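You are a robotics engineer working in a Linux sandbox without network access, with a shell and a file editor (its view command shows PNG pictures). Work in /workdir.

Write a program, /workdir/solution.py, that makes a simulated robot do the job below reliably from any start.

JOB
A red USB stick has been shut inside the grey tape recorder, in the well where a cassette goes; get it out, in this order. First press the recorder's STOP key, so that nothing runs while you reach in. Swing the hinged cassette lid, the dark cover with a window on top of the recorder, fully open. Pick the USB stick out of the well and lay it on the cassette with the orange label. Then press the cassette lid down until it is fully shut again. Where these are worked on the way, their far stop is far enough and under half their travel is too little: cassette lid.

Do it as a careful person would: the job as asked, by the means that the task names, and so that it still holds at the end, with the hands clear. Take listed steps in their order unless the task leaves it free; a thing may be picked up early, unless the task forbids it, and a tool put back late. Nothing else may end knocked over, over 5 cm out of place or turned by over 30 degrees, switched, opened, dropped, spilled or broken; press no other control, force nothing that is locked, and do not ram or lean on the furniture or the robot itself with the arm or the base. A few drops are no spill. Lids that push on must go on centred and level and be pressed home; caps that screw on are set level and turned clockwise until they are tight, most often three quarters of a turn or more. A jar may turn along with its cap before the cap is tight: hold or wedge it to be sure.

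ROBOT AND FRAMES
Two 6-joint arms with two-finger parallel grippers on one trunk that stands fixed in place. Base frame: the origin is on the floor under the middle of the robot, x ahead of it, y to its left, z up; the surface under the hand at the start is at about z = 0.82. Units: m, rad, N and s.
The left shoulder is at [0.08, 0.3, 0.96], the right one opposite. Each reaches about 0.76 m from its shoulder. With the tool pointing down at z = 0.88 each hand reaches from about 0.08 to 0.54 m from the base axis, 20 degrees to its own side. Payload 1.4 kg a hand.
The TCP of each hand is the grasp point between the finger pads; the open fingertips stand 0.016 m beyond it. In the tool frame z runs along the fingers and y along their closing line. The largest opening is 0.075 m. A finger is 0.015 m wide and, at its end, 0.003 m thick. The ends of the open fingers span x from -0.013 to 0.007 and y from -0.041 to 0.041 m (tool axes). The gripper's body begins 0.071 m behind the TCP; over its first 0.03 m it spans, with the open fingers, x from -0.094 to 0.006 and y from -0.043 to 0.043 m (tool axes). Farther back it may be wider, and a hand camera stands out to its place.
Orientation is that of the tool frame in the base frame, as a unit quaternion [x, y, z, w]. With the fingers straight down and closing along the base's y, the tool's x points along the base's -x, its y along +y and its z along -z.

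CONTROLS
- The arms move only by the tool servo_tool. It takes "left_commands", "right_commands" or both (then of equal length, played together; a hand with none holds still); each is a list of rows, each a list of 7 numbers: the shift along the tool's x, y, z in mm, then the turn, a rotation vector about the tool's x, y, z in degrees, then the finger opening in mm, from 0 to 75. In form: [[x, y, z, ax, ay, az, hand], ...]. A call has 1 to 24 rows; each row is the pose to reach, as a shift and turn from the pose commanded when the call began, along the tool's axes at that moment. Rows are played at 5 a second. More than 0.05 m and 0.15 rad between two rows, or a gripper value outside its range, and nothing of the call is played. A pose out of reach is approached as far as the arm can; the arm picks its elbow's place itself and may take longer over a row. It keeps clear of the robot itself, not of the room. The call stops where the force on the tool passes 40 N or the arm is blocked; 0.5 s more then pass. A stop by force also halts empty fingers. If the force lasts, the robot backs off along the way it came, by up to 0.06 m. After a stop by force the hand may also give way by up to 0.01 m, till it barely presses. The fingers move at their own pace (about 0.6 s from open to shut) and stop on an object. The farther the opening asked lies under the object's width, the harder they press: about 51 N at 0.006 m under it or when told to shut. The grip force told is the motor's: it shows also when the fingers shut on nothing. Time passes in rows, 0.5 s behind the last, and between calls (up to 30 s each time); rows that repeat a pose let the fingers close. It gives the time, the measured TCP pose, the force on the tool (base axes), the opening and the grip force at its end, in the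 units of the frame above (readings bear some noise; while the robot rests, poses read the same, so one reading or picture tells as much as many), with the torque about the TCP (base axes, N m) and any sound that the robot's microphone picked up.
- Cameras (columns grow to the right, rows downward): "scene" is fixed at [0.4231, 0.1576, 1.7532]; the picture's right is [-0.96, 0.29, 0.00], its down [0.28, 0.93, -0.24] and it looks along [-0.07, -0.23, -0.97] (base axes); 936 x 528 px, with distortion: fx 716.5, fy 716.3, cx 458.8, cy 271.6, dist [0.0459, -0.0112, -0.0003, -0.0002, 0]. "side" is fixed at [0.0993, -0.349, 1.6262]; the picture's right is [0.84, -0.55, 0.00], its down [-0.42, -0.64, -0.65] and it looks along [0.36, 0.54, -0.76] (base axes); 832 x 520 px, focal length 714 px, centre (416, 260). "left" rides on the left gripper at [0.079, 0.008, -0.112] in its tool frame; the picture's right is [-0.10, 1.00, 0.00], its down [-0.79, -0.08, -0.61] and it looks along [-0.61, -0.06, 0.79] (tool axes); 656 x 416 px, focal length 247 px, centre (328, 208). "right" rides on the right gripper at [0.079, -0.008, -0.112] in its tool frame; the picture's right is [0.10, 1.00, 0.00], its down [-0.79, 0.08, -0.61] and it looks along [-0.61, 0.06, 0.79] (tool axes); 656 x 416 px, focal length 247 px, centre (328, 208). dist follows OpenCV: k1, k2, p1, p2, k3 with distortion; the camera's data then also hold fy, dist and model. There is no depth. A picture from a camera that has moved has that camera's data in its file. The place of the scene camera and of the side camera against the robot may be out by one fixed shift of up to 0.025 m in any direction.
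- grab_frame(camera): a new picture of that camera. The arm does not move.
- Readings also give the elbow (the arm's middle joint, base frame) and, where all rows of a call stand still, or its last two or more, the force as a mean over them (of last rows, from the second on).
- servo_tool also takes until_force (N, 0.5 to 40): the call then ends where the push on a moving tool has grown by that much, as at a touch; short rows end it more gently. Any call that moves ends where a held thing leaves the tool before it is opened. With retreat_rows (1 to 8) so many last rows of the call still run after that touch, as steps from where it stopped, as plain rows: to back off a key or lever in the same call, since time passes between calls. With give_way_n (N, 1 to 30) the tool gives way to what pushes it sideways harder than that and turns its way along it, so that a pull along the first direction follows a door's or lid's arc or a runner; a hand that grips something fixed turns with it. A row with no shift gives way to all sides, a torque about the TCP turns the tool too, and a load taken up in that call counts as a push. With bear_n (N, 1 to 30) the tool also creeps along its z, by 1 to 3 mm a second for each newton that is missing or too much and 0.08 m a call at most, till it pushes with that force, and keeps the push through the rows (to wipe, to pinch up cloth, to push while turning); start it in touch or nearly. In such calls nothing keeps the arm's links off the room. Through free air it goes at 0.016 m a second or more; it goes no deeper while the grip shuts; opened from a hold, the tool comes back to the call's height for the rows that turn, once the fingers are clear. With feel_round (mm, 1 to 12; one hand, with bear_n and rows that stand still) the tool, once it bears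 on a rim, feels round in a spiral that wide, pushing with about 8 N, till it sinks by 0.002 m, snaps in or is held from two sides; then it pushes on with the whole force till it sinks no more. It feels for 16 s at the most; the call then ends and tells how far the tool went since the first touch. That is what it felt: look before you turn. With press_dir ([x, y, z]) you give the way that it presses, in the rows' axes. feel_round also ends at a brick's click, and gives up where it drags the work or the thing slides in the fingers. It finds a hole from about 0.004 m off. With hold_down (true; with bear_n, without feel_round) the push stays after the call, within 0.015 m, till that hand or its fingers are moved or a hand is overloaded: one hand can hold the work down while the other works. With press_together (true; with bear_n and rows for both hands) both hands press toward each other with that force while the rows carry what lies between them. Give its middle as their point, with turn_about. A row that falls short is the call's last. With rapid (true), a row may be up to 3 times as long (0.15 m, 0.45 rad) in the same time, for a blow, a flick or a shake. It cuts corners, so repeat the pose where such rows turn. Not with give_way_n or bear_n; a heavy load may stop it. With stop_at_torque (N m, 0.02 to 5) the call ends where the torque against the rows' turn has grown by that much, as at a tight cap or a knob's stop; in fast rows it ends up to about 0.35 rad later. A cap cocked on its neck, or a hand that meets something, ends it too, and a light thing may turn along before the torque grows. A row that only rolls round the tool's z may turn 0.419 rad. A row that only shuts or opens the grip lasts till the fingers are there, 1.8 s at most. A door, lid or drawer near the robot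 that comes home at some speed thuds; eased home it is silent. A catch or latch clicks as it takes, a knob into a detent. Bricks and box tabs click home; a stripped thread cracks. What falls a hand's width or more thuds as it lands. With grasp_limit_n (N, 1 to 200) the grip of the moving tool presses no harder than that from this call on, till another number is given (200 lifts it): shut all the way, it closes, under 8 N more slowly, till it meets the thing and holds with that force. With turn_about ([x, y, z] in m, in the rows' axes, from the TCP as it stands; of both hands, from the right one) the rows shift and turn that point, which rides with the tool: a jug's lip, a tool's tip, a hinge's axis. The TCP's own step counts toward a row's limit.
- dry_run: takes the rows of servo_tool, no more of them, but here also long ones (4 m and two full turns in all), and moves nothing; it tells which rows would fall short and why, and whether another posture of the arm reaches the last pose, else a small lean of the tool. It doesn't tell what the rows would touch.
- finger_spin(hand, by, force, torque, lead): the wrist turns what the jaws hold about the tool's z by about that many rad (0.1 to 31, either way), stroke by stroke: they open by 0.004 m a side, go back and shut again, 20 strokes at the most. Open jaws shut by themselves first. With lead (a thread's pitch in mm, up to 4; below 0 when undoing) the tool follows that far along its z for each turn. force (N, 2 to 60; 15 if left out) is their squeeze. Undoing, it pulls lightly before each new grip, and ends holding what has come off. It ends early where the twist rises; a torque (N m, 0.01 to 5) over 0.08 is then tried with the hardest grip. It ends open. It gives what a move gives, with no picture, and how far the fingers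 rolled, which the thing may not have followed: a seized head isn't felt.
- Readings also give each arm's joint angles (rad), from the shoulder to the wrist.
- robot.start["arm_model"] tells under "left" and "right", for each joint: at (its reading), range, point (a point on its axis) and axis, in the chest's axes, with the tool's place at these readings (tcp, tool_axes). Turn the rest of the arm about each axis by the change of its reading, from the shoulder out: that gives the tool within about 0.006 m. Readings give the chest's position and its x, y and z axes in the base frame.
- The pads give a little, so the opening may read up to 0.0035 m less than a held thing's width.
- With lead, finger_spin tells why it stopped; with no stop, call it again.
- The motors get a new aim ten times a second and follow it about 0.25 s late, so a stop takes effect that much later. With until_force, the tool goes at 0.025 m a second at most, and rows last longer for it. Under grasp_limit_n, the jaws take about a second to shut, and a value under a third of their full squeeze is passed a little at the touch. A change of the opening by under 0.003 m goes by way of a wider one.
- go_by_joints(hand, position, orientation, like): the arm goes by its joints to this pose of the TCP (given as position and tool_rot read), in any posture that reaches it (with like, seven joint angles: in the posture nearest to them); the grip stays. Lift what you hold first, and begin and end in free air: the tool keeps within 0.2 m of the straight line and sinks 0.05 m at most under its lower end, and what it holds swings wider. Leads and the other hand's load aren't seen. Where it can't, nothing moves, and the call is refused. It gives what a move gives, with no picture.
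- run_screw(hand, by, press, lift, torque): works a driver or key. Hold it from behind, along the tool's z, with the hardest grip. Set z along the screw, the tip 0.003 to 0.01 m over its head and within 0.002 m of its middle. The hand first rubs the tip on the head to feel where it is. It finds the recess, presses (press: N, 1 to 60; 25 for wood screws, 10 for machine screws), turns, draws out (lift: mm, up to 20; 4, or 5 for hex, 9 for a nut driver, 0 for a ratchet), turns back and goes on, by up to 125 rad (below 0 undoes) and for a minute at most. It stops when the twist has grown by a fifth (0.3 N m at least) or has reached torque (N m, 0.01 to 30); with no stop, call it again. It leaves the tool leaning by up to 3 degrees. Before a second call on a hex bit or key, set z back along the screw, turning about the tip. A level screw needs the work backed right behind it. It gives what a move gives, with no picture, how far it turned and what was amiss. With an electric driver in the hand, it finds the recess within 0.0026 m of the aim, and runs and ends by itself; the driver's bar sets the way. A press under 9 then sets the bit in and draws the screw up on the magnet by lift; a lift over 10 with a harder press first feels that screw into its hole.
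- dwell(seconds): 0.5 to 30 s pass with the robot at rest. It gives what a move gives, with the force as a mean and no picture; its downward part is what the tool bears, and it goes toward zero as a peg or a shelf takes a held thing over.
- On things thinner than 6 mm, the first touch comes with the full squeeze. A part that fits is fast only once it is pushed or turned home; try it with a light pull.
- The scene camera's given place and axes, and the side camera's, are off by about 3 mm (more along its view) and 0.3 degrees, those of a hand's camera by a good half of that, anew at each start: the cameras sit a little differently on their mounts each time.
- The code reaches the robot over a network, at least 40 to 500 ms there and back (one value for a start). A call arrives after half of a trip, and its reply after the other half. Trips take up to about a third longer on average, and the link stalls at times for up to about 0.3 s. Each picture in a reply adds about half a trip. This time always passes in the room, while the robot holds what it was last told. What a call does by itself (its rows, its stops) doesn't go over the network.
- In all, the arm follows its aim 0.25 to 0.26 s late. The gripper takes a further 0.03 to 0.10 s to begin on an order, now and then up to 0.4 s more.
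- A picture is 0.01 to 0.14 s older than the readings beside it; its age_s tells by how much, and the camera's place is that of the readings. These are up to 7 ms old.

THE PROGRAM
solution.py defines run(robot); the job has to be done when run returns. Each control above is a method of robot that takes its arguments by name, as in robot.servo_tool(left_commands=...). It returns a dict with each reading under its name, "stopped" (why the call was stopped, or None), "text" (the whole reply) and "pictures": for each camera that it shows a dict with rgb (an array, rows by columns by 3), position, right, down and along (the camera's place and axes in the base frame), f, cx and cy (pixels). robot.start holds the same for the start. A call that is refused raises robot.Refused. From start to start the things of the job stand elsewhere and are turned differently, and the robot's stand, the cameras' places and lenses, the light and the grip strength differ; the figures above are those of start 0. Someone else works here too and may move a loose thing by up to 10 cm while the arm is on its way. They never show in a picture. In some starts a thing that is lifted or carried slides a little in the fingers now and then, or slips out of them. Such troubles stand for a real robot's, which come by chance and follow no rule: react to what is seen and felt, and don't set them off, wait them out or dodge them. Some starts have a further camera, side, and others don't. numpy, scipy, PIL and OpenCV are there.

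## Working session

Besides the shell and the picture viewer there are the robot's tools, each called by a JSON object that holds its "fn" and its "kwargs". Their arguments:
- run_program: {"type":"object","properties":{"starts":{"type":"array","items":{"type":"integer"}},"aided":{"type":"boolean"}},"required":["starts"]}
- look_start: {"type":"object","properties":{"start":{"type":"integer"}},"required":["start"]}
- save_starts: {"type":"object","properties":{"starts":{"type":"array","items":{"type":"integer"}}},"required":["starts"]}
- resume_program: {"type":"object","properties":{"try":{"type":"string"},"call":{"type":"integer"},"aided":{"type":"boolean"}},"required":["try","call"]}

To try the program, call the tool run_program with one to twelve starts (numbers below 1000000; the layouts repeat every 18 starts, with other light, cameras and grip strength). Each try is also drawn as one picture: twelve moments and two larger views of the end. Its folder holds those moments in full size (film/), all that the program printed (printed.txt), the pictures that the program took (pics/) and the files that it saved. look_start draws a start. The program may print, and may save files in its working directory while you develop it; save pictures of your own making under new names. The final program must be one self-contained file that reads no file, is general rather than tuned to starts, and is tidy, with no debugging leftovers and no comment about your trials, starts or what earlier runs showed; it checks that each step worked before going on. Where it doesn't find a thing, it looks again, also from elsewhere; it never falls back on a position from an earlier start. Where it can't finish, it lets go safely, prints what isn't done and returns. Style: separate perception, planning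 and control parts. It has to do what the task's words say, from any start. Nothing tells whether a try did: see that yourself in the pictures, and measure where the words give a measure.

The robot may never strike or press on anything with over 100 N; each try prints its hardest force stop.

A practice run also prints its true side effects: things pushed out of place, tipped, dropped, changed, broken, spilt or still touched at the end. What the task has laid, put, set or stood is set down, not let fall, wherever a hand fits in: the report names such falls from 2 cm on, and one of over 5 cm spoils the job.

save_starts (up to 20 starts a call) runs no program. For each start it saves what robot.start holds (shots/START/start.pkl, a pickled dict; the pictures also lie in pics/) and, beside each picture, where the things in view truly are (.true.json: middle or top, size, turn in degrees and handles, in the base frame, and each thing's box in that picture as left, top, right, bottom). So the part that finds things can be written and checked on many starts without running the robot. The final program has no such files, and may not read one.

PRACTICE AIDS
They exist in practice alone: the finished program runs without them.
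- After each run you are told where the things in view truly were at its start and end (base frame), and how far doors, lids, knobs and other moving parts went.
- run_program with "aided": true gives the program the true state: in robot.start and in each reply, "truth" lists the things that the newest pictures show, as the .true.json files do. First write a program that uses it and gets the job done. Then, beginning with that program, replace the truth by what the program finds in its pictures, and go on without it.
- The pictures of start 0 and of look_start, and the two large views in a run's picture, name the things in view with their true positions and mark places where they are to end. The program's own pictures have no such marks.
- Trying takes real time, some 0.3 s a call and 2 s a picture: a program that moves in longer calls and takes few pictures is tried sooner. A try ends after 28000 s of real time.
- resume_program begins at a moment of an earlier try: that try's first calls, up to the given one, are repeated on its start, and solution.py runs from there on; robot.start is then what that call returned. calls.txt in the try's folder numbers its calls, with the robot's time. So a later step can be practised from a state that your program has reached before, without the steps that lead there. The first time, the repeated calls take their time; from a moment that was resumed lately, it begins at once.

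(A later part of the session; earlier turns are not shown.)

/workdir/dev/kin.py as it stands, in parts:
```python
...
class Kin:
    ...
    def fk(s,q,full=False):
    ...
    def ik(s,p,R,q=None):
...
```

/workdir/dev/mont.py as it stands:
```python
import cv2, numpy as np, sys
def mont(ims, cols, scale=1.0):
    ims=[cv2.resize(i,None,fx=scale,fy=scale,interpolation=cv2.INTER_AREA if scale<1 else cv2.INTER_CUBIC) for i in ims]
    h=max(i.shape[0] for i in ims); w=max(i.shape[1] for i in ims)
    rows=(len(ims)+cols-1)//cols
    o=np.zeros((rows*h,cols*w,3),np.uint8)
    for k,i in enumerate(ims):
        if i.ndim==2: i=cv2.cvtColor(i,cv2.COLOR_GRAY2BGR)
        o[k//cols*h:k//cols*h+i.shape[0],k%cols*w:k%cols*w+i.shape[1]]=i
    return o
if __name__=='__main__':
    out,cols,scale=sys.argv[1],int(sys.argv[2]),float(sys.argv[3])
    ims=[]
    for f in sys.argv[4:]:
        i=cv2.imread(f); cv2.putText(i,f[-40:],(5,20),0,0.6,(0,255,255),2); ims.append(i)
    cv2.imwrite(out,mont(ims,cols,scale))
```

{"fn": "run_program", "kwargs": {"starts": [3], "aided": true}}

```text
start 3: the program ran to its end; ended at 95 s after 105 calls; force stops 0; side effects: none; picture: runs/003_start3/film.png
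truly, at the start (base frame, m): tape stop key middle [0.393, 0.113, 0.868], slid to -0.0 (shut 0.0, open 0.002); cassette lid middle [0.491, 0.13, 0.873], turned to -0.0 degrees (shut 0.0, open 105.0); usb stick middle [0.491, 0.135, 0.862], turned -89.0 degrees; orange cassette middle [0.323, -0.086, 0.825], turned -62.0 degrees; tape play key middle [0.393, 0.181, 0.868], slid to -0.0 (shut 0.0, open 0.002); crumpled lyric sheet middle [0.54, 0.305, 0.841], turned -90.0 degrees; tape rewind key middle [0.393, 0.147, 0.868], slid to -0.0 (shut 0.0, open 0.002); green-tipped rechargeable cell middle [0.554, -0.292, 0.827], turned -82.0 degrees; green-tipped rechargeable cell middle [0.563, -0.332, 0.827], turned -102.0 degrees; headphone plug middle [0.55, -0.418, 0.826], turned -90.0 degrees; tape recorder middle [0.5, 0.13, 0.849], turned -90.0 degrees; tape record key middle [0.393, 0.079, 0.868], slid to -0.0 (shut 0.0, open 0.002); tape volume knob middle [0.432, 0.078, 0.871], turned to 135.0 degrees (shut 0.0, open 270.0); guitar pick middle [0.628, -0.366, 0.821], turned -60.0 degrees; tempo knob middle [0.664, -0.266, 0.853], turned to 68.0 degrees (shut 0.0, open 270.0); metronome start key middle [0.66, -0.229, 0.847], slid to -0.0 (shut 0.0, open 0.002)
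truly, at the end (base frame, m): tape stop key middle [0.393, 0.113, 0.868], slid to -0.0 (shut 0.0, open 0.002); cassette lid middle [0.491, 0.13, 0.873], turned to -0.0 degrees (shut 0.0, open 105.0); usb stick middle [0.491, 0.135, 0.862], turned -89.0 degrees; orange cassette middle [0.323, -0.086, 0.825], turned -62.0 degrees; tape record key middle [0.393, 0.079, 0.868], slid to -0.0 (shut 0.0, open 0.002); tape rewind key middle [0.393, 0.147, 0.868], slid to -0.0 (shut 0.0, open 0.002); tape volume knob middle [0.432, 0.078, 0.871], turned to 135.0 degrees (shut 0.0, open 270.0); tape play key middle [0.393, 0.181, 0.868], slid to -0.0 (shut 0.0, open 0.002); tape recorder middle [0.5, 0.13, 0.849], turned -90.0 degrees; green-tipped rechargeable cell middle [0.554, -0.292, 0.827], turned -82.0 degrees; green-tipped rechargeable cell middle [0.563, -0.332, 0.827], turned -102.0 degrees; headphone plug middle [0.55, -0.418, 0.826], turned -90.0 degrees; red lead plug middle [0.558, 0.01, 0.826], turned -90.0 degrees; guitar pick middle [0.628, -0.366, 0.821], turned -60.0 degrees; crumpled lyric sheet middle [0.54, 0.305, 0.841], turned -90.0 degrees; yellow lead plug middle [0.568, -0.07, 0.826], turned -90.0 degrees
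truly, parts that move: tape stop key slides from 0 (shut) to 2 (open) mm: -0 at the start, -0 to 2 on the way, -0 at the end; cassette lid turns from 0 (shut) to 105 (open) degrees: -0 at the start, -0 to -0 on the way, -0 at the end; tape play key slides from 0 (shut) to 2 (open) mm: -0 at the start, -0 to -0 on the way, -0 at the end; tape rewind key slides from 0 (shut) to 2 (open) mm: -0 at the start, -0 to -0 on the way, -0 at the end; tape record key slides from 0 (shut) to 2 (open) mm: -0 at the start, -0 to -0 on the way, -0 at the end; tape volume knob turns from 0 (shut) to 270 (open) degrees: 135 at the start, 135 to 135 on the way, 135 at the end; tempo knob turns from 0 (shut) to 270 (open) degrees: 68 at the start, 68 to 68 on the way, 68 at the end; metronome start key slides from 0 (shut) to 2 (open) mm: -0 at the start, -0 to -0 on the way, -0 at the end
7 0. ]  
l [0.4   0.13  0.955] err [-3.2 -0.7  0.6] [ 0.1  0.5 -0.2] f [-3.   2.  -0.4]  
l [0.45  0.13  0.945] err [-1.9 -0.4  4.2] [ 0.2 -0.4  0.3] f [-4.6  2.7 -0.7]  
l [0.5   0.13  0.945] err [-4.6 -1.1  3.8] [-0.2  0.1  0.1] f [-5.6  1.5 -0.9]  
l [0.56  0.13  0.925] err [-5.3 -1.5  2.9] [-0.1  0.2  0.1] f [-5.9  1.5 -1. ]  
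l [0.49  0.13  0.915] err [ 2.5  2.6 -4.4] [ 0.4  0.2 -0.1] f [ 5.5 -1.3  1.1]  
l [0.49  0.13  0.925] err [ 0.8  0.5 -6.4] [ 0.6  0.6 -0.5] f [ 4.8 -1.5  0.3]  
l [0.49  0.16  0.915] err [-1.3 -0.1 -4.8] [ 0.6  0.7 -0.4] f [ 8.8 -1.1  1.2]  
l [0.49  0.13  0.915] err [-0.4  0.5  3. ] [ 0.5 -0.3  0.2] f [0.5 0.4 0.3]  
l [0.49  0.13  0.925] err [-2.   0.8 -3.7] [0.2 0.8 0.6] f [-1.4  0.9 -1.6]  
l [0.49  0.13  0.925] err [-0.4  0.1 -0.3] [-0.   0.1  0.3] f [-1.8  0.9 -0.3]  
l [0.49  0.13  0.925] err [ 0.7  1.3 -1.3] [-0.1  0.2  0.4] f [ 4.2 -0.5  0.6]  
l [0.49  0.11  0.915] err [0.8 1.6 3.7] [-0.  -0.5  0.4] f [0.6 0.9 0.1]  
l [0.43  0.13  0.925] err [ 0.8 -1.6 -4.4] [ 0.1  0.7 -0.7] f [ 3.5 -3.6  1.3]  
l [0.43 0.13 0.9 ] err [-0.1  1.1 -2.5] [ 0.   0.8 -0.1] f [ 3.2 -2.4  0.3]  
l [0.43  0.13  0.895] err [ 0.1 -1.  -2.6] [0.  0.7 0.5] f [ 2.9 -2.1  0.7]  
l [0.393 0.113 0.915] err [-2.1  0.   0.5] [ 0.1 -0.3 -0.3] f [-4.5  2.1 -1.2]  
l [0.393 0.113 0.903] err [0.4 0.  2.1] [0.1 0.1 0.2] f [ 2.2 -1.3  1.3]  
l [0.393 0.113 0.9  ] err [ 0.4 -0.1  2.9] [0.1 0.  0.2] f [ 1.2 -1.1  1.5]  
l [0.393 0.113 0.897] err [0.6 0.  3.2] [-0.  -0.2  0.2] f [ 1.3 -1.3  0.8]  
l [0.393 0.113 0.894] err [ 1.1 -0.3  4.6] [-0.1 -0.3  0.2] f [ 0.7 -1.6  1.4]  
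l [0.393 0.113 0.891] err [ 1.6 -0.4  4.1] [-0.1 -0.4  0.2] f [ 0.3 -1.4  1.8]  
l [0.393 0.113 0.888] err [ 1.2 -0.1  4.7] [-0.1 -0.4  0.2] f [-1.1 -0.5  1.8]  
l [0.393 0.113 0.885] err [ 1.6 -0.1  4.7] [-0.1 -0.4  0.2] f [-0.7 -0.2  1.4]  
l [0.393 0.113 0.882] err [ 1.3 -0.5  6. ] [-0.1 -0.4  0.2] f [1.1 0.5 1.9]  
l [0.393 0.113 0.879] err [ 1.3 -0.8  7. ] [-0.1 -0.6  0.2] f [ 1.2 -0.8  3.6]  ['heard: click']
l [0.393 0.113 0.876] err [ 1.5 -0.6  9.8] [-0.1 -0.6  0.2] f [ 1.7 -1.5  6.1]  
l [0.393 0.113 0.873] err [ 1.5 -0.5 12.5] [-0.2 -0.8  0.2] f [ 1.9 -2.   8. ]  
l [0.393 0.113 0.87 ] err [ 1.5 -0.3 15.5] [-0.2 -0.8  0.2] f [ 2.5 -1.4  9.3]  
l [0.393 0.113 0.867] err [ 1.4 -0.6 18.3] [-0.2 -0.8  0.2] f [ 3.3 -2.5 11.5]  
l [0.393 0.113 0.864] err [ 1.5 -0.5 21.2] [-0.2 -0.8  0.2] f [ 2.6 -0.8 11.8]  
l [0.393 0.113 0.915] err [-1.1  0.5 -5.4] [0.5 0.7 0. ] f [ 1.5 -1.1 -2.1]
```

```bash
cd /workdir; cat > dev/show.py <<'E'
import sys,pickle,cv2,numpy as np,glob
from mont import mont
run=glob.glob(f'runs/{int(sys.argv[1]):03d}_*')[0]
P=[e for e in pickle.load(open(run+'/log.pkl','rb')) if e['kind']=='pic']
cols,scale=int(sys.argv[2]),float(sys.argv[3])
idx=[int(a) for a in sys.argv[4:]] or range(len(P))
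ims=[]
for i in idx:
    im=P[i]['c']['rgb'][:,:,::-1]
    if P[i]['cam'] in('left','right'): im=im[::-1,::-1]
    im=(255*(im/255.)**0.65).astype(np.uint8).copy(); cv2.putText(im,str(i),(5,25),0,0.9,(0,255,255),2); ims.append(im)
cv2.imwrite('dev/m1.png',mont(ims,cols,scale)); print(len(P))
E
python3 dev/show.py 3 4 0.6 0 1 2 3 4 6 7 11 13 14 15 17
```

```text
19
```

View /workdir/dev/m1.png

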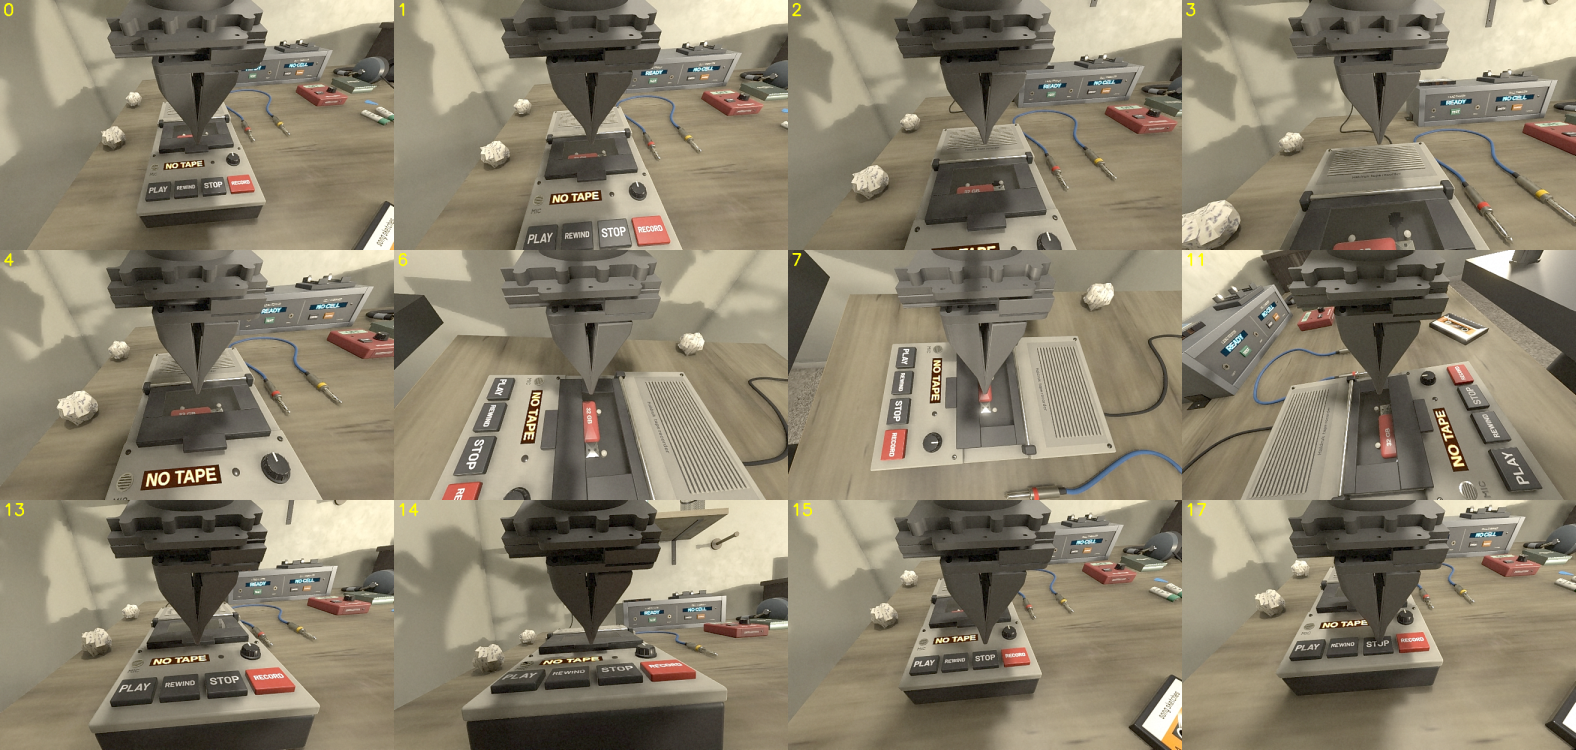

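```bash
cd /workdir; cat > dev/util.py <<'E'
import pickle,glob,cv2,numpy as np,json
from mont import mont
def load(n): return pickle.load(open(glob.glob(f'runs/{n:03d}_*')[0]+'/log.pkl','rb'))
def pics(n): return [e for e in load(n) if e['kind']=='pic']
def gam(rgb,g=0.65): return (255*(rgb[:,:,::-1]/255.)**g).astype(np.uint8).copy()
def zoom(rgb,x0,y0,x1,y1,s,step=20):
    im=cv2.resize(gam(rgb)[y0:y1,x0:x1],None,fx=s,fy=s,interpolation=cv2.INTER_CUBIC)
    for x in range(-(-x0//step)*step,x1,step):
        X=int((x-x0+.5)*s); cv2.line(im,(X,0),(X,8),(0,255,255)); cv2.putText(im,str(x),(X-10,20),0,0.35,(0,255,255))
    for y in range(-(-y0//step)*step,y1,step):
        Y=int((y-y0+.5)*s); cv2.line(im,(0,Y),(8,Y),(0,255,255)); cv2.putText(im,str(y),(10,Y+4),0,0.35,(0,255,255))
    return im
def truth(s):
    T={}
    for f in glob.glob(f'shots/{s%18}/pics/*.true.json'):
        for t in json.load(open(f))['things']: T[t['name']]=t
    return T
E
cd /workdir; python3 - <<'E'
import sys; sys.path.insert(0,'dev')
from util import *
P=pics(3)
cv2.imwrite('dev/m1.png',zoom(P[7]['c']['rgb'],100,30,540,290,3))
E
```

```text
(no output)
```

View /workdir/dev/m1.png

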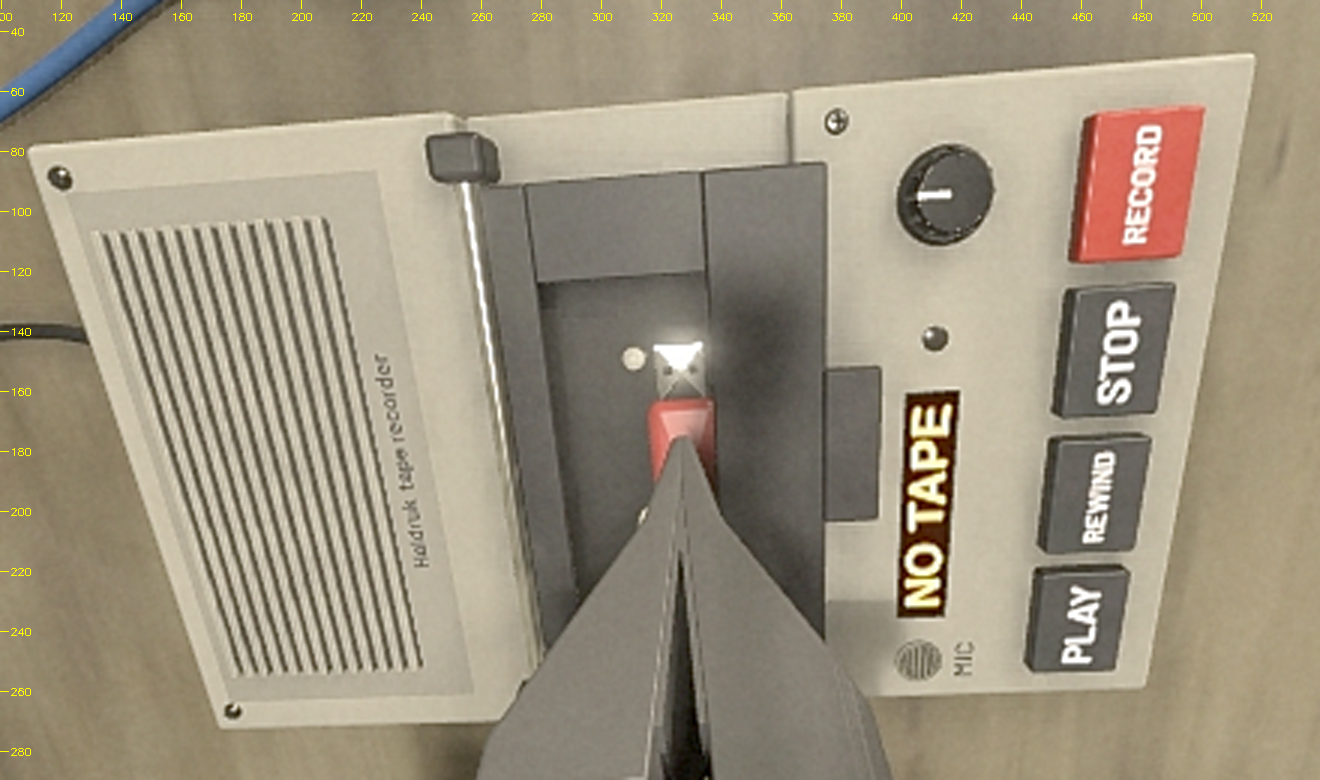

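```bash
cd /workdir; python3 - <<'E'
import sys; sys.path.insert(0,'dev')
from util import *
from scipy.spatial.transform import Rotation as Rot
np.set_printoptions(precision=1,suppress=True,linewidth=200)
P=pics(3); e=P[7]; c=e['c']
K=np.array([[247,0,327.5],[0,247,207.5],[0,0,1.]])
def px(a): return np.array(a,float)/3-0.5+[100,30]
uv=px([(28,147),(1255,54),(1146,687),(220,727)])
X=np.array([(.13,-.075,0),(-.13,-.075,0),(-.13,.075,0),(.13,.075,0)])
ok,rv,tv=cv2.solvePnP(X,uv,K,None)
print(cv2.projectPoints(X,rv,tv,K,None)[0][:,0]-uv)
R=cv2.Rodrigues(rv)[0].T; p=-R@tv[:,0]
Rg=np.c_[c['right'],c['down'],c['along']]
print('cam err',(p+[.5,.13,.865]-c['position'])*1000,np.degrees(Rot.from_matrix(R@Rg.T).as_rotvec()))
print('tcp err',(p+[.5,.13,.865]+R@Rg.T@(e['p']-c['position'])-e['p'])*1000)
def bp(a,z):
    d=np.c_[(px(a)-K[:2,2])/247,np.ones(len(a))]@R.T
    return (p+d*((z/1000-p[2])/d[:,2])[:,None])[:,:2]*1000
for n,a,z in [('rec',[(1097,112),(1205,106),(1184,255),(1084,261)],6),('stop',[(1074,287),(1176,283),(1158,413),(1064,417)],6),('play',[(1043,567),(1130,566),(1117,670),(1032,672)],6),
 ('disp',[(906,394),(961,391),(943,617),(896,617)],0),('lid',[(826,162),(485,188),(824,630)],9),('tab',[(826,369),(881,366),(878,520),(826,521)],12),('win',[(538,284),(705,271)],9),
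 ('knob',[(953,189)],12),('screws',[(60,178),(837,121),(233,711),(934,338),(918,660)],0.5),('block',[(426,133),(484,131),(488,178),(430,180)],14),('spk',[(380,170),(66,194),(228,702),(474,692)],0),('grill',[(98,232),(326,216),(424,668),(235,676)],0),('seam',[(788,94),(462,118)],0),('spindle',[(634,358)],0)]:
    print(n,bp(a,z).tolist().__repr__() and np.round(bp(a,z),1).tolist())
E
```

```text
[[ 0.2 -0.3]
 [ 0.1 -0.4]
 [-0.6  0.3]
 [ 0.2  0.6]]
cam err [ 5.1 -5.1 -7.5] [2.1 1.  1.5]
tcp err [ 1.6  0.  -6.1]
rec [[-96.5, -65.6], [-117.9, -65.2], [-118.5, -37.0], [-97.4, -37.1]]
stop [[-95.8, -31.9], [-117.7, -31.3], [-118.3, -2.8], [-96.9, -3.1]]
play [[-96.0, 34.6], [-117.4, 35.5], [-118.2, 65.2], [-96.2, 64.7]]
disp [[-61.9, -9.5], [-74.9, -9.5], [-74.0, 50.3], [-61.6, 49.6]]
lid [[-41.4, -59.7], [29.4, -59.4], [-41.2, 47.7]]
tab [[-41.0, -18.3], [-53.0, -18.2], [-53.3, 17.6], [-41.1, 17.2]]
win [[20.8, -39.9], [-15.5, -40.3]]
knob [[-66.5, -52.8]]
screws [[125.0, -68.3], [-45.0, -68.2], [124.4, 69.0], [-67.7, -22.2], [-67.9, 62.7]]
block [[38.2, -69.5], [26.7, -69.1], [27.2, -60.7], [39.0, -61.1]]
spk [[54.1, -65.4], [125.1, -65.2], [125.4, 66.3], [54.8, 66.7]]
grill [[120.6, -57.0], [68.1, -57.0], [67.5, 58.3], [121.1, 58.1]]
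seam [[-34.8, -74.0], [34.5, -74.1]]
spindle [[2.1, -21.9]]
```

```bash
cd /workdir; cat > dev/trk.py <<'E'
import cv2, numpy as np
from collections import namedtuple
from scipy.spatial.transform import Rotation

def pose(position=(0,0,0), rotvec=(0,0,0)):
    m=np.eye(4); m[:3,:3]=Rotation.from_rotvec(rotvec).as_matrix(); m[:3,3]=position; return m
def inv(m): return np.linalg.inv(m)
def apply(m,p): return np.asarray(p,float)@m[:3,:3].T+m[:3,3]
def rotvec(m): return Rotation.from_matrix(m[:3,:3]).as_rotvec()

Box=namedtuple('Box','lo hi tone frame')
def box(x,y,z,tone,frame=np.eye(4)):
    lo,hi=np.array([x,y,z],float).T/1000
    return Box(lo,hi,tone,frame)
LIGHT,DARK,BACK=1.0,0.0,0.5
PAR=dict(bx=130,by=75,pz=7,kx=11,ky=15,kz=6,d0=-74.5,d1=-61.5,d2=-10,d3=50,dz=.5,l0=-41,ly=60,lz0=5,lz1=9,t0=-53,ty=18,tz0=8,tz1=12,h0=27,h1=39,h2=61,h3=69,hz=14)
def recorder(angle=0,P=PAR):
    g=type('P',(),P)
    B=[box((-g.bx,g.bx),(-g.by,g.by),(-g.pz,0),LIGHT),box((-g.bx,g.bx),(-g.by,g.by),(-43,-g.pz),DARK)]
    B+=[box((-107-g.kx,-107+g.kx),(y-g.ky,y+g.ky),(0,g.kz),DARK) for y in(-51,-17,17,51)]
    B+=[box((g.d0,g.d1),(g.d2,g.d3),(0,g.dz),DARK)]
    B+=[box((g.h0,g.h1),y,(0,g.hz),DARK) for y in((g.h2,g.h3),(-g.h3,-g.h2))]
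    f=pose((.033,0,.011),(0,np.radians(angle),0))@pose((-.033,0,-.011))
    B+=[box((g.l0,30),(-g.ly,g.ly),(g.lz0,g.lz1),DARK,f),box((g.t0,g.l0),(-g.ty,g.ty),(g.tz0,g.tz1),DARK,f)]
    B+=[box((-35,35),(-53,53),(0,.1),DARK)]
    return B

class View:
    def __init__(s,c):
        s.rgb=c['rgb']; s.pose=np.eye(4)
        s.pose[:3,:3]=Rotation.from_matrix(np.c_[c['right'],c['down'],c['along']]).as_matrix(); s.pose[:3,3]=c['position']
        s.f=np.array([c['f'],c.get('fy',c['f'])]); s.c=np.array([c['cx'],c['cy']])-0.5
        if c.get('dist') is not None:
            K=np.array([[s.f[0],0,s.c[0]],[0,s.f[1],s.c[1]],[0,0,1]]); s.rgb=cv2.undistort(s.rgb,K,np.array(c['dist'],float))
        s.grey=cv2.GaussianBlur(s.rgb[:,:,1:].mean(2).astype(np.float32),(0,0),0.7)
        s.free=np.ones(s.grey.shape,np.float32)
    def project(s,p): return p[...,:2]/np.maximum(p[...,2:],1e-3)*s.f+s.c
    def rays(s,uv): return np.concatenate([(uv-s.c)/s.f,np.ones(uv.shape[:-1]+(1,))],-1)
def sample(img,uv):
    uv=np.asarray(uv,np.float32); sh=uv.shape[:-1]
    uv=uv.reshape(-1,sh[-1],2)
    return cv2.remap(img,uv[...,0].copy(),uv[...,1].copy(),cv2.INTER_LINEAR).reshape(sh+img.shape[2:])
def cast(boxes,origin,dirs):
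    best=np.full(len(dirs),np.inf); tone=np.full(len(dirs),BACK)
    for b in boxes:
        o=apply(inv(b.frame),origin); d=dirs@b.frame[:3,:3]+1e-12
        t0,t1=(b.lo-o)/d,(b.hi-o)/d
        near,far=np.minimum(t0,t1).max(1),np.maximum(t0,t1).min(1)
        hit=(near<far)&(near>0)&(near<best)
        best[hit]=near[hit]; tone[hit]=b.tone
    return best,tone
def edge_points(boxes,counts=None,step=0.003):
    P=[];D=[];C=[]
    for b in boxes:
        for a in range(3):
            n=int((b.hi-b.lo)[a]/step) if counts is None else counts[len(C)]
            C.append(n)
            if not n: continue
            u,v=(a+1)%3,(a+2)%3
            for cu in (0,1):
                for cv in (0,1):
                    f=np.zeros((n,3)); f[:,a]=(np.arange(n)+.5)/n; f[:,u]=cu; f[:,v]=cv
                    P.append(apply(b.frame,b.lo+f*(b.hi-b.lo))); D.append(np.tile(b.frame[:3,a],(n,1)))
    return np.vstack(P),np.vstack(D),C
def visible(view,boxes,T,P,D):
    Pc=apply(T,P); uv=view.project(Pc); t=view.project(apply(T,P+1e-4*D))-uv
    n=np.c_[-t[:,1],t[:,0]]/(np.linalg.norm(t,axis=1,keepdims=True)+1e-12)
    o=inv(T)[:3,3]; R=T[:3,:3]
    tones=[cast(boxes,o,view.rays(uv+k*n)@R)[1] for k in(-2,-.1,.1,2)]
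    depth=cast(boxes,o,view.rays(uv)@R)[0]
    ok=(Pc[:,2]>.03)&(depth>Pc[:,2]-1e-3)&(tones[0]==tones[1])&(tones[2]==tones[3])&(tones[1]!=tones[2])&(sample(view.free,uv)>.99)
    n*=np.sign(tones[2]-tones[1])[:,None]
    return np.flatnonzero(ok),uv[ok],n[ok]
def search(view,uv,n,reach):
    k=np.arange(-reach-2,reach+3); t=np.c_[-n[:,1],n[:,0]]
    at=uv[:,None]+k[:,None]*n[:,None]
    prof=sum(sample(view.grey,at+j*t[:,None]) for j in(-1,0,1))/3
    g=prof[:,2:]-prof[:,:-2]; rel=g/(prof[:,2:]+prof[:,:-2]+10)
    fr=sample(view.free,at)
    peak=(g[:,1:-1]>=g[:,2:])&(g[:,1:-1]>g[:,:-2])&(rel[:,1:-1]>.04)&(fr[:,4:]>.99)&(fr[:,:-4]>.99)
    sc=peak*np.minimum(rel[:,1:-1],.2)*np.exp(-.5*(k[2:-2]/reach)**2)
    i=sc.argmax(1); r=np.arange(len(uv)); a,b,c=g[r,i],g[r,i+1],g[r,i+2]
    off=k[i+2]+np.clip(.5*(a-c)/np.minimum(a-2*b+c,-1e-6),-.5,.5)
    return off,sc[r,i]>0
def fit(view,boxes,T,reaches=(12,8,5,3,2),sig=(.01,.07)):
    P,D,C=edge_points(boxes); T0=T.copy(); piv=pose((0,0,.14))
    W=np.repeat(1/np.array(sig),3)
    for reach in reaches:
        idx,uv,n=visible(view,boxes,T,P,D)
        off,found=search(view,uv,n,reach); tgt=uv+off[:,None]*n
        for it in range(6):
            Pc=apply(T,P[idx]); r=((tgt-view.project(Pc))*n).sum(1)
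            w=found/(1+(r/(reach*(.5 if it<2 else .25)))**2)
            a=n*view.f/Pc[:,2:]; a=np.c_[a,-(a*Pc[:,:2]).sum(1)/Pc[:,2]]
            J=np.c_[a,np.cross(Pc-piv[:3,3],a)]
            E=inv(piv)@T0@inv(T)@piv; e=np.r_[E[:3,3],rotvec(E)]
            x=np.linalg.lstsq(np.r_[J*w[:,None]/reach,np.diag(W)],np.r_[r*w/reach,W*e],rcond=None)[0]
            T=piv@pose(x[:3],x[3:])@inv(piv)@T
    good=found&(abs(r)<1)
    return T,dict(score=good.mean(),n=good.sum(),idx=idx,tgt=tgt,nrm=n,good=good,found=found,uv=uv,C=C)
def draw(view,info,s=1):
    im=cv2.resize((255*(view.rgb[:,:,::-1]/255.)**.65).astype(np.uint8),None,fx=s,fy=s,interpolation=cv2.INTER_CUBIC)
    for p,g in zip(info['uv'],info['good']): cv2.circle(im,tuple(np.round(((p+.5)*s-.5)*16).astype(int)),16,(0,255,0) if g else (0,0,255),-1,cv2.LINE_AA,4)
    return im
E
cat > dev/t2.py <<'E'
from util import *
from trk import *
from scipy.optimize import least_squares
np.set_printoptions(precision=1,suppress=True,linewidth=200)
P=pics(3); W=pose((.5,.13,.865)); ims=[]
par=dict(PAR); Ts={}
for rnd in range(3):
    B=recorder(0,par); F=[]; ims=[]
    for i,e in enumerate(P):
        v=View(e['c']); cv2.fillPoly(v.free,[np.array([(327,168),(400,262),(415,300),(500,320),(500,416),(200,416),(200,305),(250,295),(258,262)])],0)
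        tool=np.eye(4); tool[:3,:3]=e['R']; tool[:3,3]=e['p']
        T,info=fit(v,B,Ts.get(i,inv(v.pose)@pose((0,0,.005))@W),(16,12,8,5,3,2) if rnd==0 else (3,2)); Ts[i]=T
        true=W@inv(T)@inv(v.pose)@tool
        if rnd==2: print(i,round(info['score'],2),info['n'],(true-tool)[:3,3]*1000,np.degrees(rotvec(true@inv(tool))),'tool',(inv(tool)@true)[:3,3]*1000,np.degrees(rotvec(inv(tool)@true)))
        if info['score']>.4: F.append((v,T,info))
        ims.append(draw(v,info,1.5)[::-1,::-1][150:])
    keys=[k for k in par if k not in('kz',)]
    def res(x):
        p=dict(par); p.update(zip(keys,x)); PP=edge_points(recorder(0,p),F[0][2]['C'])[0]; out=[(x[:len(keys)]-[PAR[k] for k in keys])*.3]
        for j,(v,T,info) in enumerate(F):
            d=x[len(keys)+6*j:][:6]; g=info['found']
            out.append(((view_uv:=v.project(apply(T@pose(d[:3]/1000,d[3:]/100),PP[info['idx'][g]])))-info['tgt'][g]).__mul__(info['nrm'][g]).sum(1))
        return np.concatenate(out)
    o=least_squares(res,np.r_[[par[k] for k in keys],np.zeros(6*len(F))],loss='soft_l1',f_scale=.3,max_nfev=15)
    par.update(zip(keys,o.x)); print({k:round(float(v),1) for k,v in par.items()})
cv2.imwrite('dev/m1.png',mont([ims[i] for i in(1,4,6,13)],2,1))
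E
time python3 dev/t2.py
```

```text
{'bx': 130.0, 'by': 74.5, 'pz': 7.1, 'kx': 10.6, 'ky': 14.3, 'kz': 6.0, 'd0': -74.3, 'd1': -61.8, 'd2': -9.8, 'd3': 49.8, 'dz': 0.8, 'l0': -41.7, 'ly': 59.5, 'lz0': 4.8, 'lz1': 9.1, 't0': -53.6, 'ty': 17.7, 'tz0': 7.0, 'tz1': 11.3, 'h0': 26.4, 'h1': 38.8, 'h2': 61.3, 'h3': 68.8, 'hz': 11.3}
{'bx': 129.9, 'by': 74.4, 'pz': 7.4, 'kx': 10.5, 'ky': 14.2, 'kz': 6.0, 'd0': -74.4, 'd1': -61.9, 'd2': -9.8, 'd3': 49.8, 'dz': 0.7, 'l0': -41.8, 'ly': 59.4, 'lz0': 4.4, 'lz1': 9.2, 't0': -53.8, 'ty': 17.7, 'tz0': 7.1, 'tz1': 11.1, 'h0': 25.7, 'h1': 38.3, 'h2': 61.1, 'h3': 68.8, 'hz': 10.5}
0 0.83 513 [ 2.   0.7 -1.8] [ 1.3 -0.8  2. ] tool [-1.5  0.7  2.3] [-1.8 -0.8 -1.6]
1 0.79 359 [ 1.9 -1.8 -2.7] [ 1.6 -0.1  2. ] tool [-1.1 -1.9  3.1] [-2.1 -0.1 -1.5]
2 0.7 212 [ 1.8 -2.9 -3.4] [1.7 0.5 2.1] tool [-0.6 -2.9  3.8] [-2.3  0.5 -1.4]
3 0.6 124 [ 1.3 -1.2 -5.8] [ 0.3 -0.2  1.3] tool [ 1.8 -1.2  5.7] [-0.9 -0.2 -1. ]
4 0.7 215 [ 1.9  0.3 -3.8] [1.8 0.4 2.2] tool [-0.8  0.3  4.1] [-2.3  0.4 -1.7]
5 0.79 329 [ 2.1 -0.8 -5.2] [2.2 0.  1.9] tool [-0.3 -1.5  5.4] [-1.8 -1.7 -1.5]
6 0.82 373 [ 2.   0.6 -5. ] [2.1 0.  1.6] tool [-0.5 -1.6  5.2] [-0.1 -2.2 -1.4]
7 0.88 495 [ 1.3  0.3 -6.9] [2.3 0.9 1.6] tool [-2.6 -1.2  6.4] [-0.3 -2.3 -1.8]
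8 0.79 338 [ 3.2  1.  -4.9] [2.1 0.  2.2] tool [-2.4 -0.9  5.4] [-1.7 -1.7 -1.9]
9 0.71 225 [ 2.1 -0.1 -3.5] [1.7 0.4 2.3] tool [-1.1 -0.1  3.9] [-2.3  0.4 -1.7]
10 0.78 341 [ 0.8  0.4 -3.1] [ 1.5 -0.2  2.2] tool [0.2 0.3 3.2] [-1.6  1.2 -1.8]
11 0.78 395 [ 0.3  1.6 -2.5] [ 1.8 -0.4  2.1] tool [ 1.9 -0.   2.3] [-0.7  2.  -1.8]
12 0.75 441 [ 0.2 -1.5 -2.3] [ 1.6 -0.9  1.9] tool [ 0.4 -1.5  2.3] [-2.  -0.9 -1.4]
13 0.73 413 [ 0.1  1.1 -0.7] [ 0.8 -0.5  2.4] tool [0.3 1.1 0.7] [-1.8 -0.5 -1.7]
14 0.59 291 [-1.1  1.5  0.3] [0.1 0.2 2.5] tool [ 0.6  1.5 -1. ] [-1.8  0.2 -1.7]
15 0.79 413 [ 0.8 -1.  -1.9] [ 1.9 -1.1  1.9] tool [-0.4 -1.   2. ] [-2.2 -1.1 -1.5]
16 0.81 409 [ 0.8 -0.5 -2.5] [ 1.9 -1.1  2. ] tool [-0.4 -0.6  2.6] [-2.2 -1.1 -1.6]
17 0.8 390 [ 0.1  0.  -1.2] [ 1.7 -1.1  1.9] tool [0.1 0.  1.2] [-2.  -1.2 -1.6]
18 0.8 407 [ 1.3  0.1 -2.5] [ 1.9 -1.   2. ] tool [-0.9  0.   2.6] [-2.2 -1.  -1.6]
{'bx': 129.8, 'by': 74.3, 'pz': 7.5, 'kx': 10.5, 'ky': 14.1, 'kz': 6.0, 'd0': -74.4, 'd1': -61.9, 'd2': -9.8, 'd3': 49.7, 'dz': 0.8, 'l0': -41.8, 'ly': 59.4, 'lz0': 4.4, 'lz1': 9.3, 't0': -53.8, 'ty': 17.7, 'tz0': 7.1, 'tz1': 11.1, 'h0': 25.4, 'h1': 38.2, 'h2': 60.9, 'h3': 68.8, 'hz': 10.5}
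real	0m14.899s
user	0m19.325s
sys	0m0.264s
```

View /workdir/dev/m1.png

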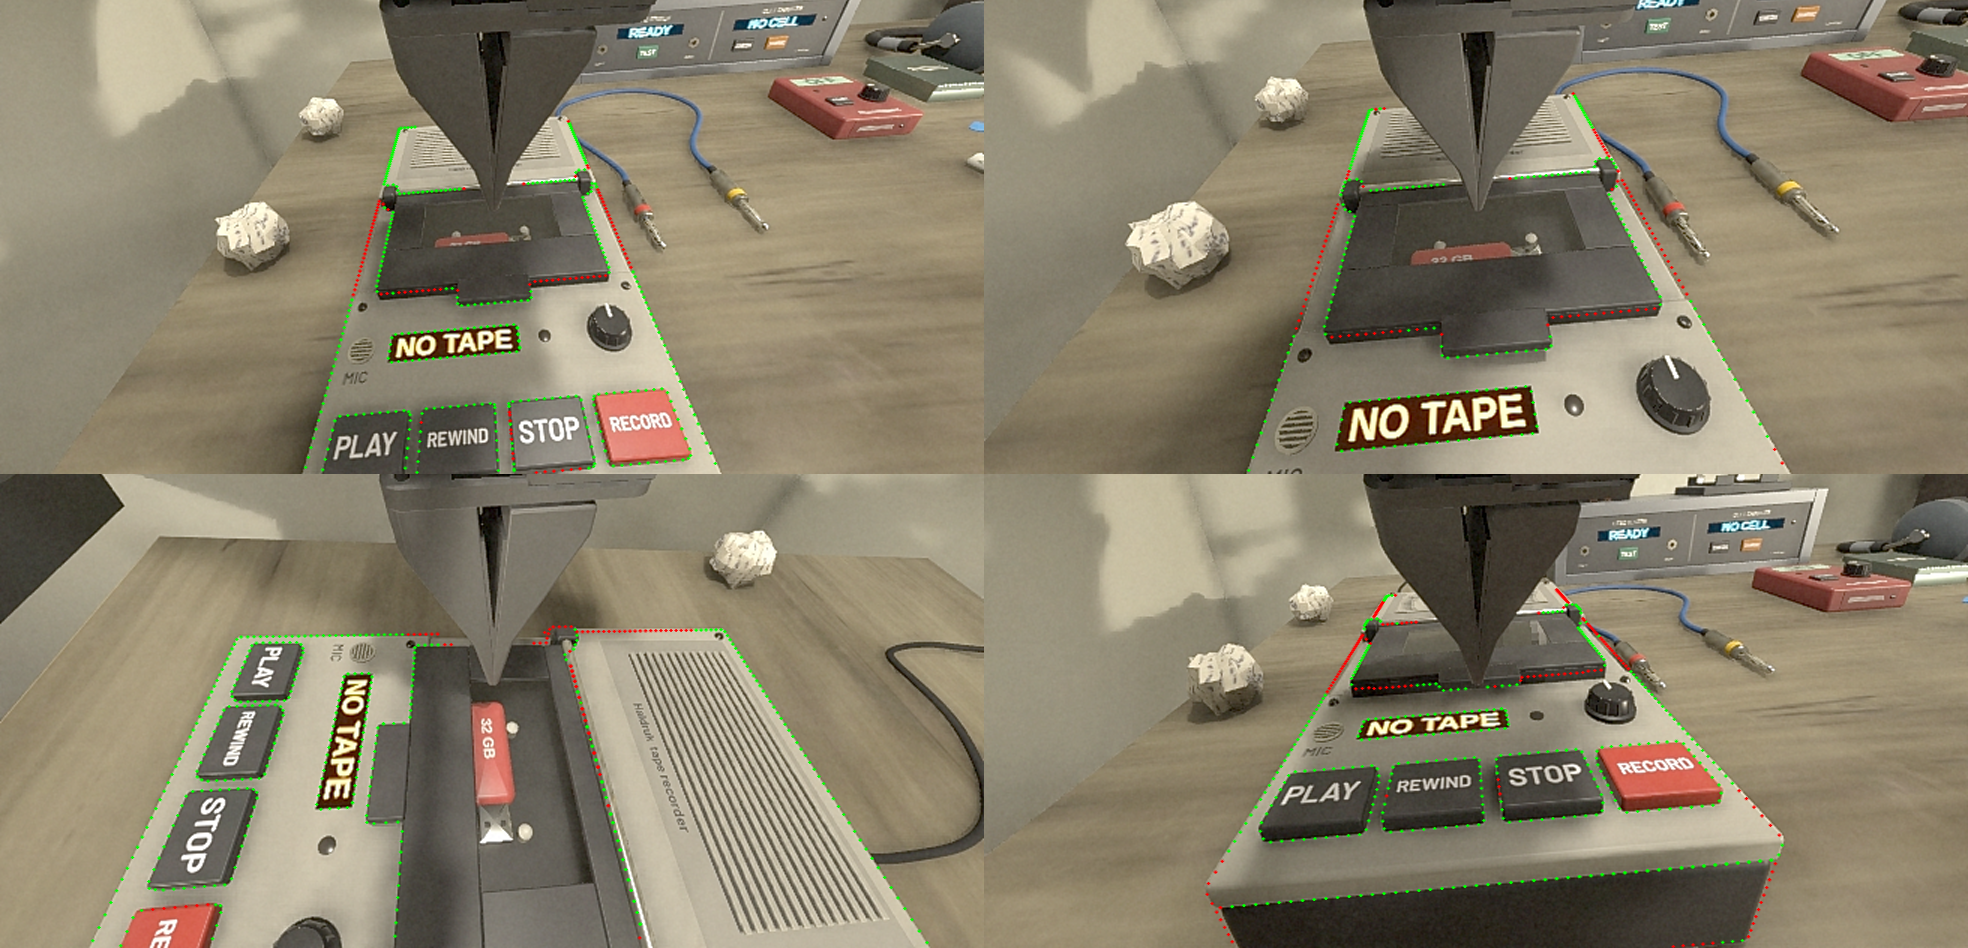

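```bash
cd /workdir; cat > dev/t3.py <<'E'
from util import *
from kin import *
np.set_printoptions(precision=1,suppress=True,linewidth=200)
d=pickle.load(open('shots/3/start.pkl','rb')); k=Kin(d['arm_model']['left'])
L=[e for e in load(3) if e['kind']=='go']; prev=None; J6=[0,1,3,4,5,6]
E=[];TA=[]
for i,e in enumerate(L):
    r=e['r']; q,_=k.ik(np.array(r['left_position']),Rot.from_quat(r['left_tool_rot']).as_matrix(),r['left_joint angles'])
    pp,RR,P,A=k.fk(q,True); tau=np.cross(A,pp-P)@r['left_ft_force']+A@r['left_moment']
    E.append((q-e['cq'])[J6]); TA.append(tau[J6])
    if prev is not None and (i<12 or 17<=i<30 or 53<=i<68): print(i,'dcmd',(e['cq']-prev[0])[J6]*1000,'dq',(q-prev[1])[J6]*1000 if i>16 else '','err',E[-1]*1000)
    prev=e['cq'],q
E=np.array(E);TA=np.array(TA)
for j in range(6):
    c=np.polyfit(E[:,j],TA[:,j],1); print(j,c,np.std(TA[:,j]-np.polyval(c,E[:,j])))
E
python3 dev/t3.py
```

```text
1 dcmd [ 468.6   45.6  -70.9 -205.9  124.1  456.8] dq  err [ 4.6 -1.2 -1.4 12.  -1.6  1.3]
2 dcmd [ -52.7  187.9 -232.    38.5  -12.4  -51.5] dq  err [  5.1 -11.9   1.9   5.8   8.1   7.9]
3 dcmd [ -30.6  123.4 -186.5  -22.    23.8  -39. ] dq  err [  4.4 -18.1  14.4   4.2  -2.4   6.8]
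4 dcmd [ -23.3   80.7  -14.9 -235.7   48.4  -47. ] dq  err [  5.7 -19.1  19.8   3.2   0.2   8. ]
5 dcmd [ 19.3 -32.7  44.7 239.6 -80.5  52.2] dq  err [-5.5 13.1 -5.  -3.7  2.9 -7.6]
6 dcmd [-65.7 -13.5 -10.3 101.7 -42.2 726.9] dq  err [  0.5  20.5 -10.6   3.4   4.6  -8.6]
7 dcmd [-84.1 -95.6 206.6 -29.7 -33.6 704.9] dq  err [ 3.3 12.2 -3.1  5.1  6.9 -3.8]
8 dcmd [ -61.7   61.8   -3.   -33.5 -363.7  -50.4] dq  err [  2.  -10.    1.4   3.1   9.2   5.6]
9 dcmd [ 145.7   33.9 -203.6   63.3  397.3 -654.5] dq  err [-0.7  4.4  6.5  3.5  0.2  9.6]
10 dcmd [  65.7   14.2  -30.6  -61.5   42.2 -726.9] dq  err [-0.3 -1.   2.7 -0.4  0.2  5.8]
11 dcmd [  72.6    8.1   -1.     0.2   17.3 -714.5] dq  err [-4.3  5.  -3.8  2.  -2.2  4. ]
17 dcmd [ -2.4   6.8 -10.    2.9  -0.4  -2.4] dq [ -2.1  10.3 -17.3   6.8  -0.3  -2. ] err [ 5.2 -7.6  6.5 -2.9  4.8 -1.4]
18 dcmd [ -2.4   6.9 -10.1   3.   -0.4  -2.3] dq [ -2.1   7.  -12.7   3.8   0.8  -0.2] err [ 5.5 -7.4  3.9 -2.1  5.9  0.8]
19 dcmd [ -2.3   6.9 -10.2   3.1  -0.4  -2.3] dq [-2.1  7.3 -9.9  2.5 -0.2 -0. ] err [ 5.8 -7.1  4.2 -2.6  6.1  3.1]
20 dcmd [ -2.3   7.  -10.3   3.1  -0.4  -2.3] dq [ -5.1   7.4 -10.1   2.4  -0.5  -1. ] err [ 3.1 -6.6  4.4 -3.4  6.   4.4]
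21 dcmd [ -2.3   7.  -10.4   3.2  -0.4  -2.3] dq [-1.1  4.8 -4.7 -0.1 -0.   0.9] err [ 4.3 -8.8 10.1 -6.7  6.3  7.6]
22 dcmd [ 2.3 -7.  10.4 -3.2  0.4  2.3] dq [-0.   0.6 -1.3  2.4 -0.9  0.1] err [ 1.9 -1.2 -1.6 -1.1  5.   5.4]
23 dcmd [ 2.3 -7.  10.3 -3.1  0.4  2.3] dq [ 1.1 -0.5  0.3  0.2  0.  -0.9] err [  0.7   5.3 -11.6   2.3   4.7   2.2]
24 dcmd [ 2.3 -6.9 10.2 -3.1  0.4  2.3] dq [ 0.2  0.6  8.5  1.6 -1.2 -1.2] err [ -1.4  12.8 -13.3   6.9   3.1  -1.3]
25 dcmd [ 2.4 -6.9 10.1 -3.   0.4  2.3] dq [ 2.9 -5.5 15.9 -2.7  1.1  3.2] err [-0.8 14.2 -7.5  7.2  3.8 -0.5]
26 dcmd [ 2.4 -6.8 10.  -2.9  0.4  2.4] dq [ 0.7 -5.8  9.9 -1.3  0.9  0.8] err [-2.5 15.2 -7.7  8.9  4.4 -2.1]
27 dcmd [ 2.4 -6.8  9.9 -2.9  0.4  2.4] dq [  0.8 -10.1  16.8  -6.6   0.1   0.7] err [-4.1 11.9 -0.8  5.1  4.1 -3.8]
28 dcmd [ 2.4 -6.8  9.8 -2.8  0.4  2.4] dq [ 0.9 -7.   7.1 -0.9 -1.6  1. ] err [-5.6 11.7 -3.5  7.1  2.1 -5.1]
29 dcmd [ 2.5 -6.8  9.7 -2.8  0.4  2.4] dq [ 2.3 -4.4  6.3 -0.8  2.1  2.3] err [-5.7 14.  -6.9  9.   3.8 -5.3]
53 dcmd [-0.  -1.2 -6.3  7.5 -0.  -0. ] dq [ 0.8  0.1 -1.   0.9  0.1  0.8] err [ 2.3 11.3  0.4 -2.8  3.1  8.4]
54 dcmd [-0.  -1.1 -6.4  7.5 -0.  -0. ] dq [-0.1  0.6 -2.8  9.4  0.4 -1.8] err [ 2.2 13.   4.  -0.9  3.6  6.6]
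55 dcmd [ 0.  -1.1 -6.4  7.5  0.  -0. ] dq [ 0.1 -0.7 -6.6  4.6 -0.8 -0. ] err [ 2.2 13.4  3.8 -3.8  2.8  6.6]
56 dcmd [ 0.  -1.  -6.5  7.5  0.   0. ] dq [ 1.6 -0.4 -0.2  3.4  1.   1.7] err [ 3.9 14.  10.1 -7.9  3.8  8.3]
57 dcmd [-0.  -1.  -6.6  7.6 -0.  -0. ] dq [ -2.    1.8 -10.6  10.3  -1.2  -1.9] err [ 1.9 16.7  6.1 -5.1  2.6  6.4]
58 dcmd [ 0.   1.   6.6 -7.5  0.   0. ] dq [-0.5 -2.3  2.9 -3.3 -0.9 -0.5] err [ 1.4 13.5  2.5 -0.9  1.7  5.9]
59 dcmd [ 0.   1.   6.5 -7.5  0.   0. ] dq [ 1.1  1.1 -0.8 -0.2  0.1  1.1] err [ 2.5 13.5 -4.8  6.4  1.9  7. ]
60 dcmd [ 0.   1.1  6.4 -7.5  0.   0. ] dq [ 0.6 -0.5  1.1 -2.3  1.   0.5] err [  3.1  11.9 -10.1  11.6   2.9   7.5]
61 dcmd [ 0.   1.1  6.4 -7.5  0.   0. ] dq [ -1.1  -0.1   6.5 -11.1   0.1  -1.3] err [  2.   10.7 -10.    8.    2.9   6.2]
62 dcmd [-0.   1.2  6.3 -7.5 -0.  -0. ] dq [  1.   -0.1  10.2 -11.7   1.1   0.8] err [ 3.   9.4 -6.1  3.8  4.   7. ]
63 dcmd [-0.   1.2  6.2 -7.5 -0.  -0. ] dq [-0.6  0.2  3.7 -4.9 -1.8 -0.6] err [ 2.4  8.4 -8.7  6.3  2.2  6.5]
64 dcmd [-0.   1.3  6.1 -7.4 -0.  -0. ] dq [-0.4  1.4  0.7 -2.2 -0.1 -0.4] err [  2.    8.5 -14.1  11.5   2.1   6.1]
65 dcmd [-0.   1.3  6.1 -7.4 -0.   0. ] dq [-0.4  0.3  8.9 -9.2 -0.1 -0.4] err [  1.6   7.4 -11.3   9.8   2.1   5.7]
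66 dcmd [-0.   1.4  6.  -7.4 -0.  -0. ] dq [ 1.  -0.4  2.6 -3.8  1.1  0.8] err [  2.5   5.6 -14.7  13.4   3.1   6.5]
67 dcmd [-0.  -1.4 -6.   7.4 -0.  -0. ] dq [-1.3 -0.5  4.  -0.1 -2.1 -1. ] err [ 1.2  6.5 -4.7  5.9  1.1  5.5]
0 [36. -0.] 0.2840829035254685
1 [28.6 -0.3] 0.9678043354726621
2 [110.9   0.1] 0.837359486333462
3 [-29.9   0.1] 0.8041906346096479
4 [12.9 -0. ] 0.1358222773138719
5 [6.6 0. ] 0.09471774878510517
```

```bash
cd /workdir; python3 - <<'E'
import sys; sys.path.insert(0,'dev')
from util import *
d=pickle.load(open('shots/8/start.pkl','rb'))
a=zoom(d['pictures']['left']['rgb'],130,150,560,416,3)
cv2.imwrite('dev/m1.png',a)
E
```

```text
(no output)
```

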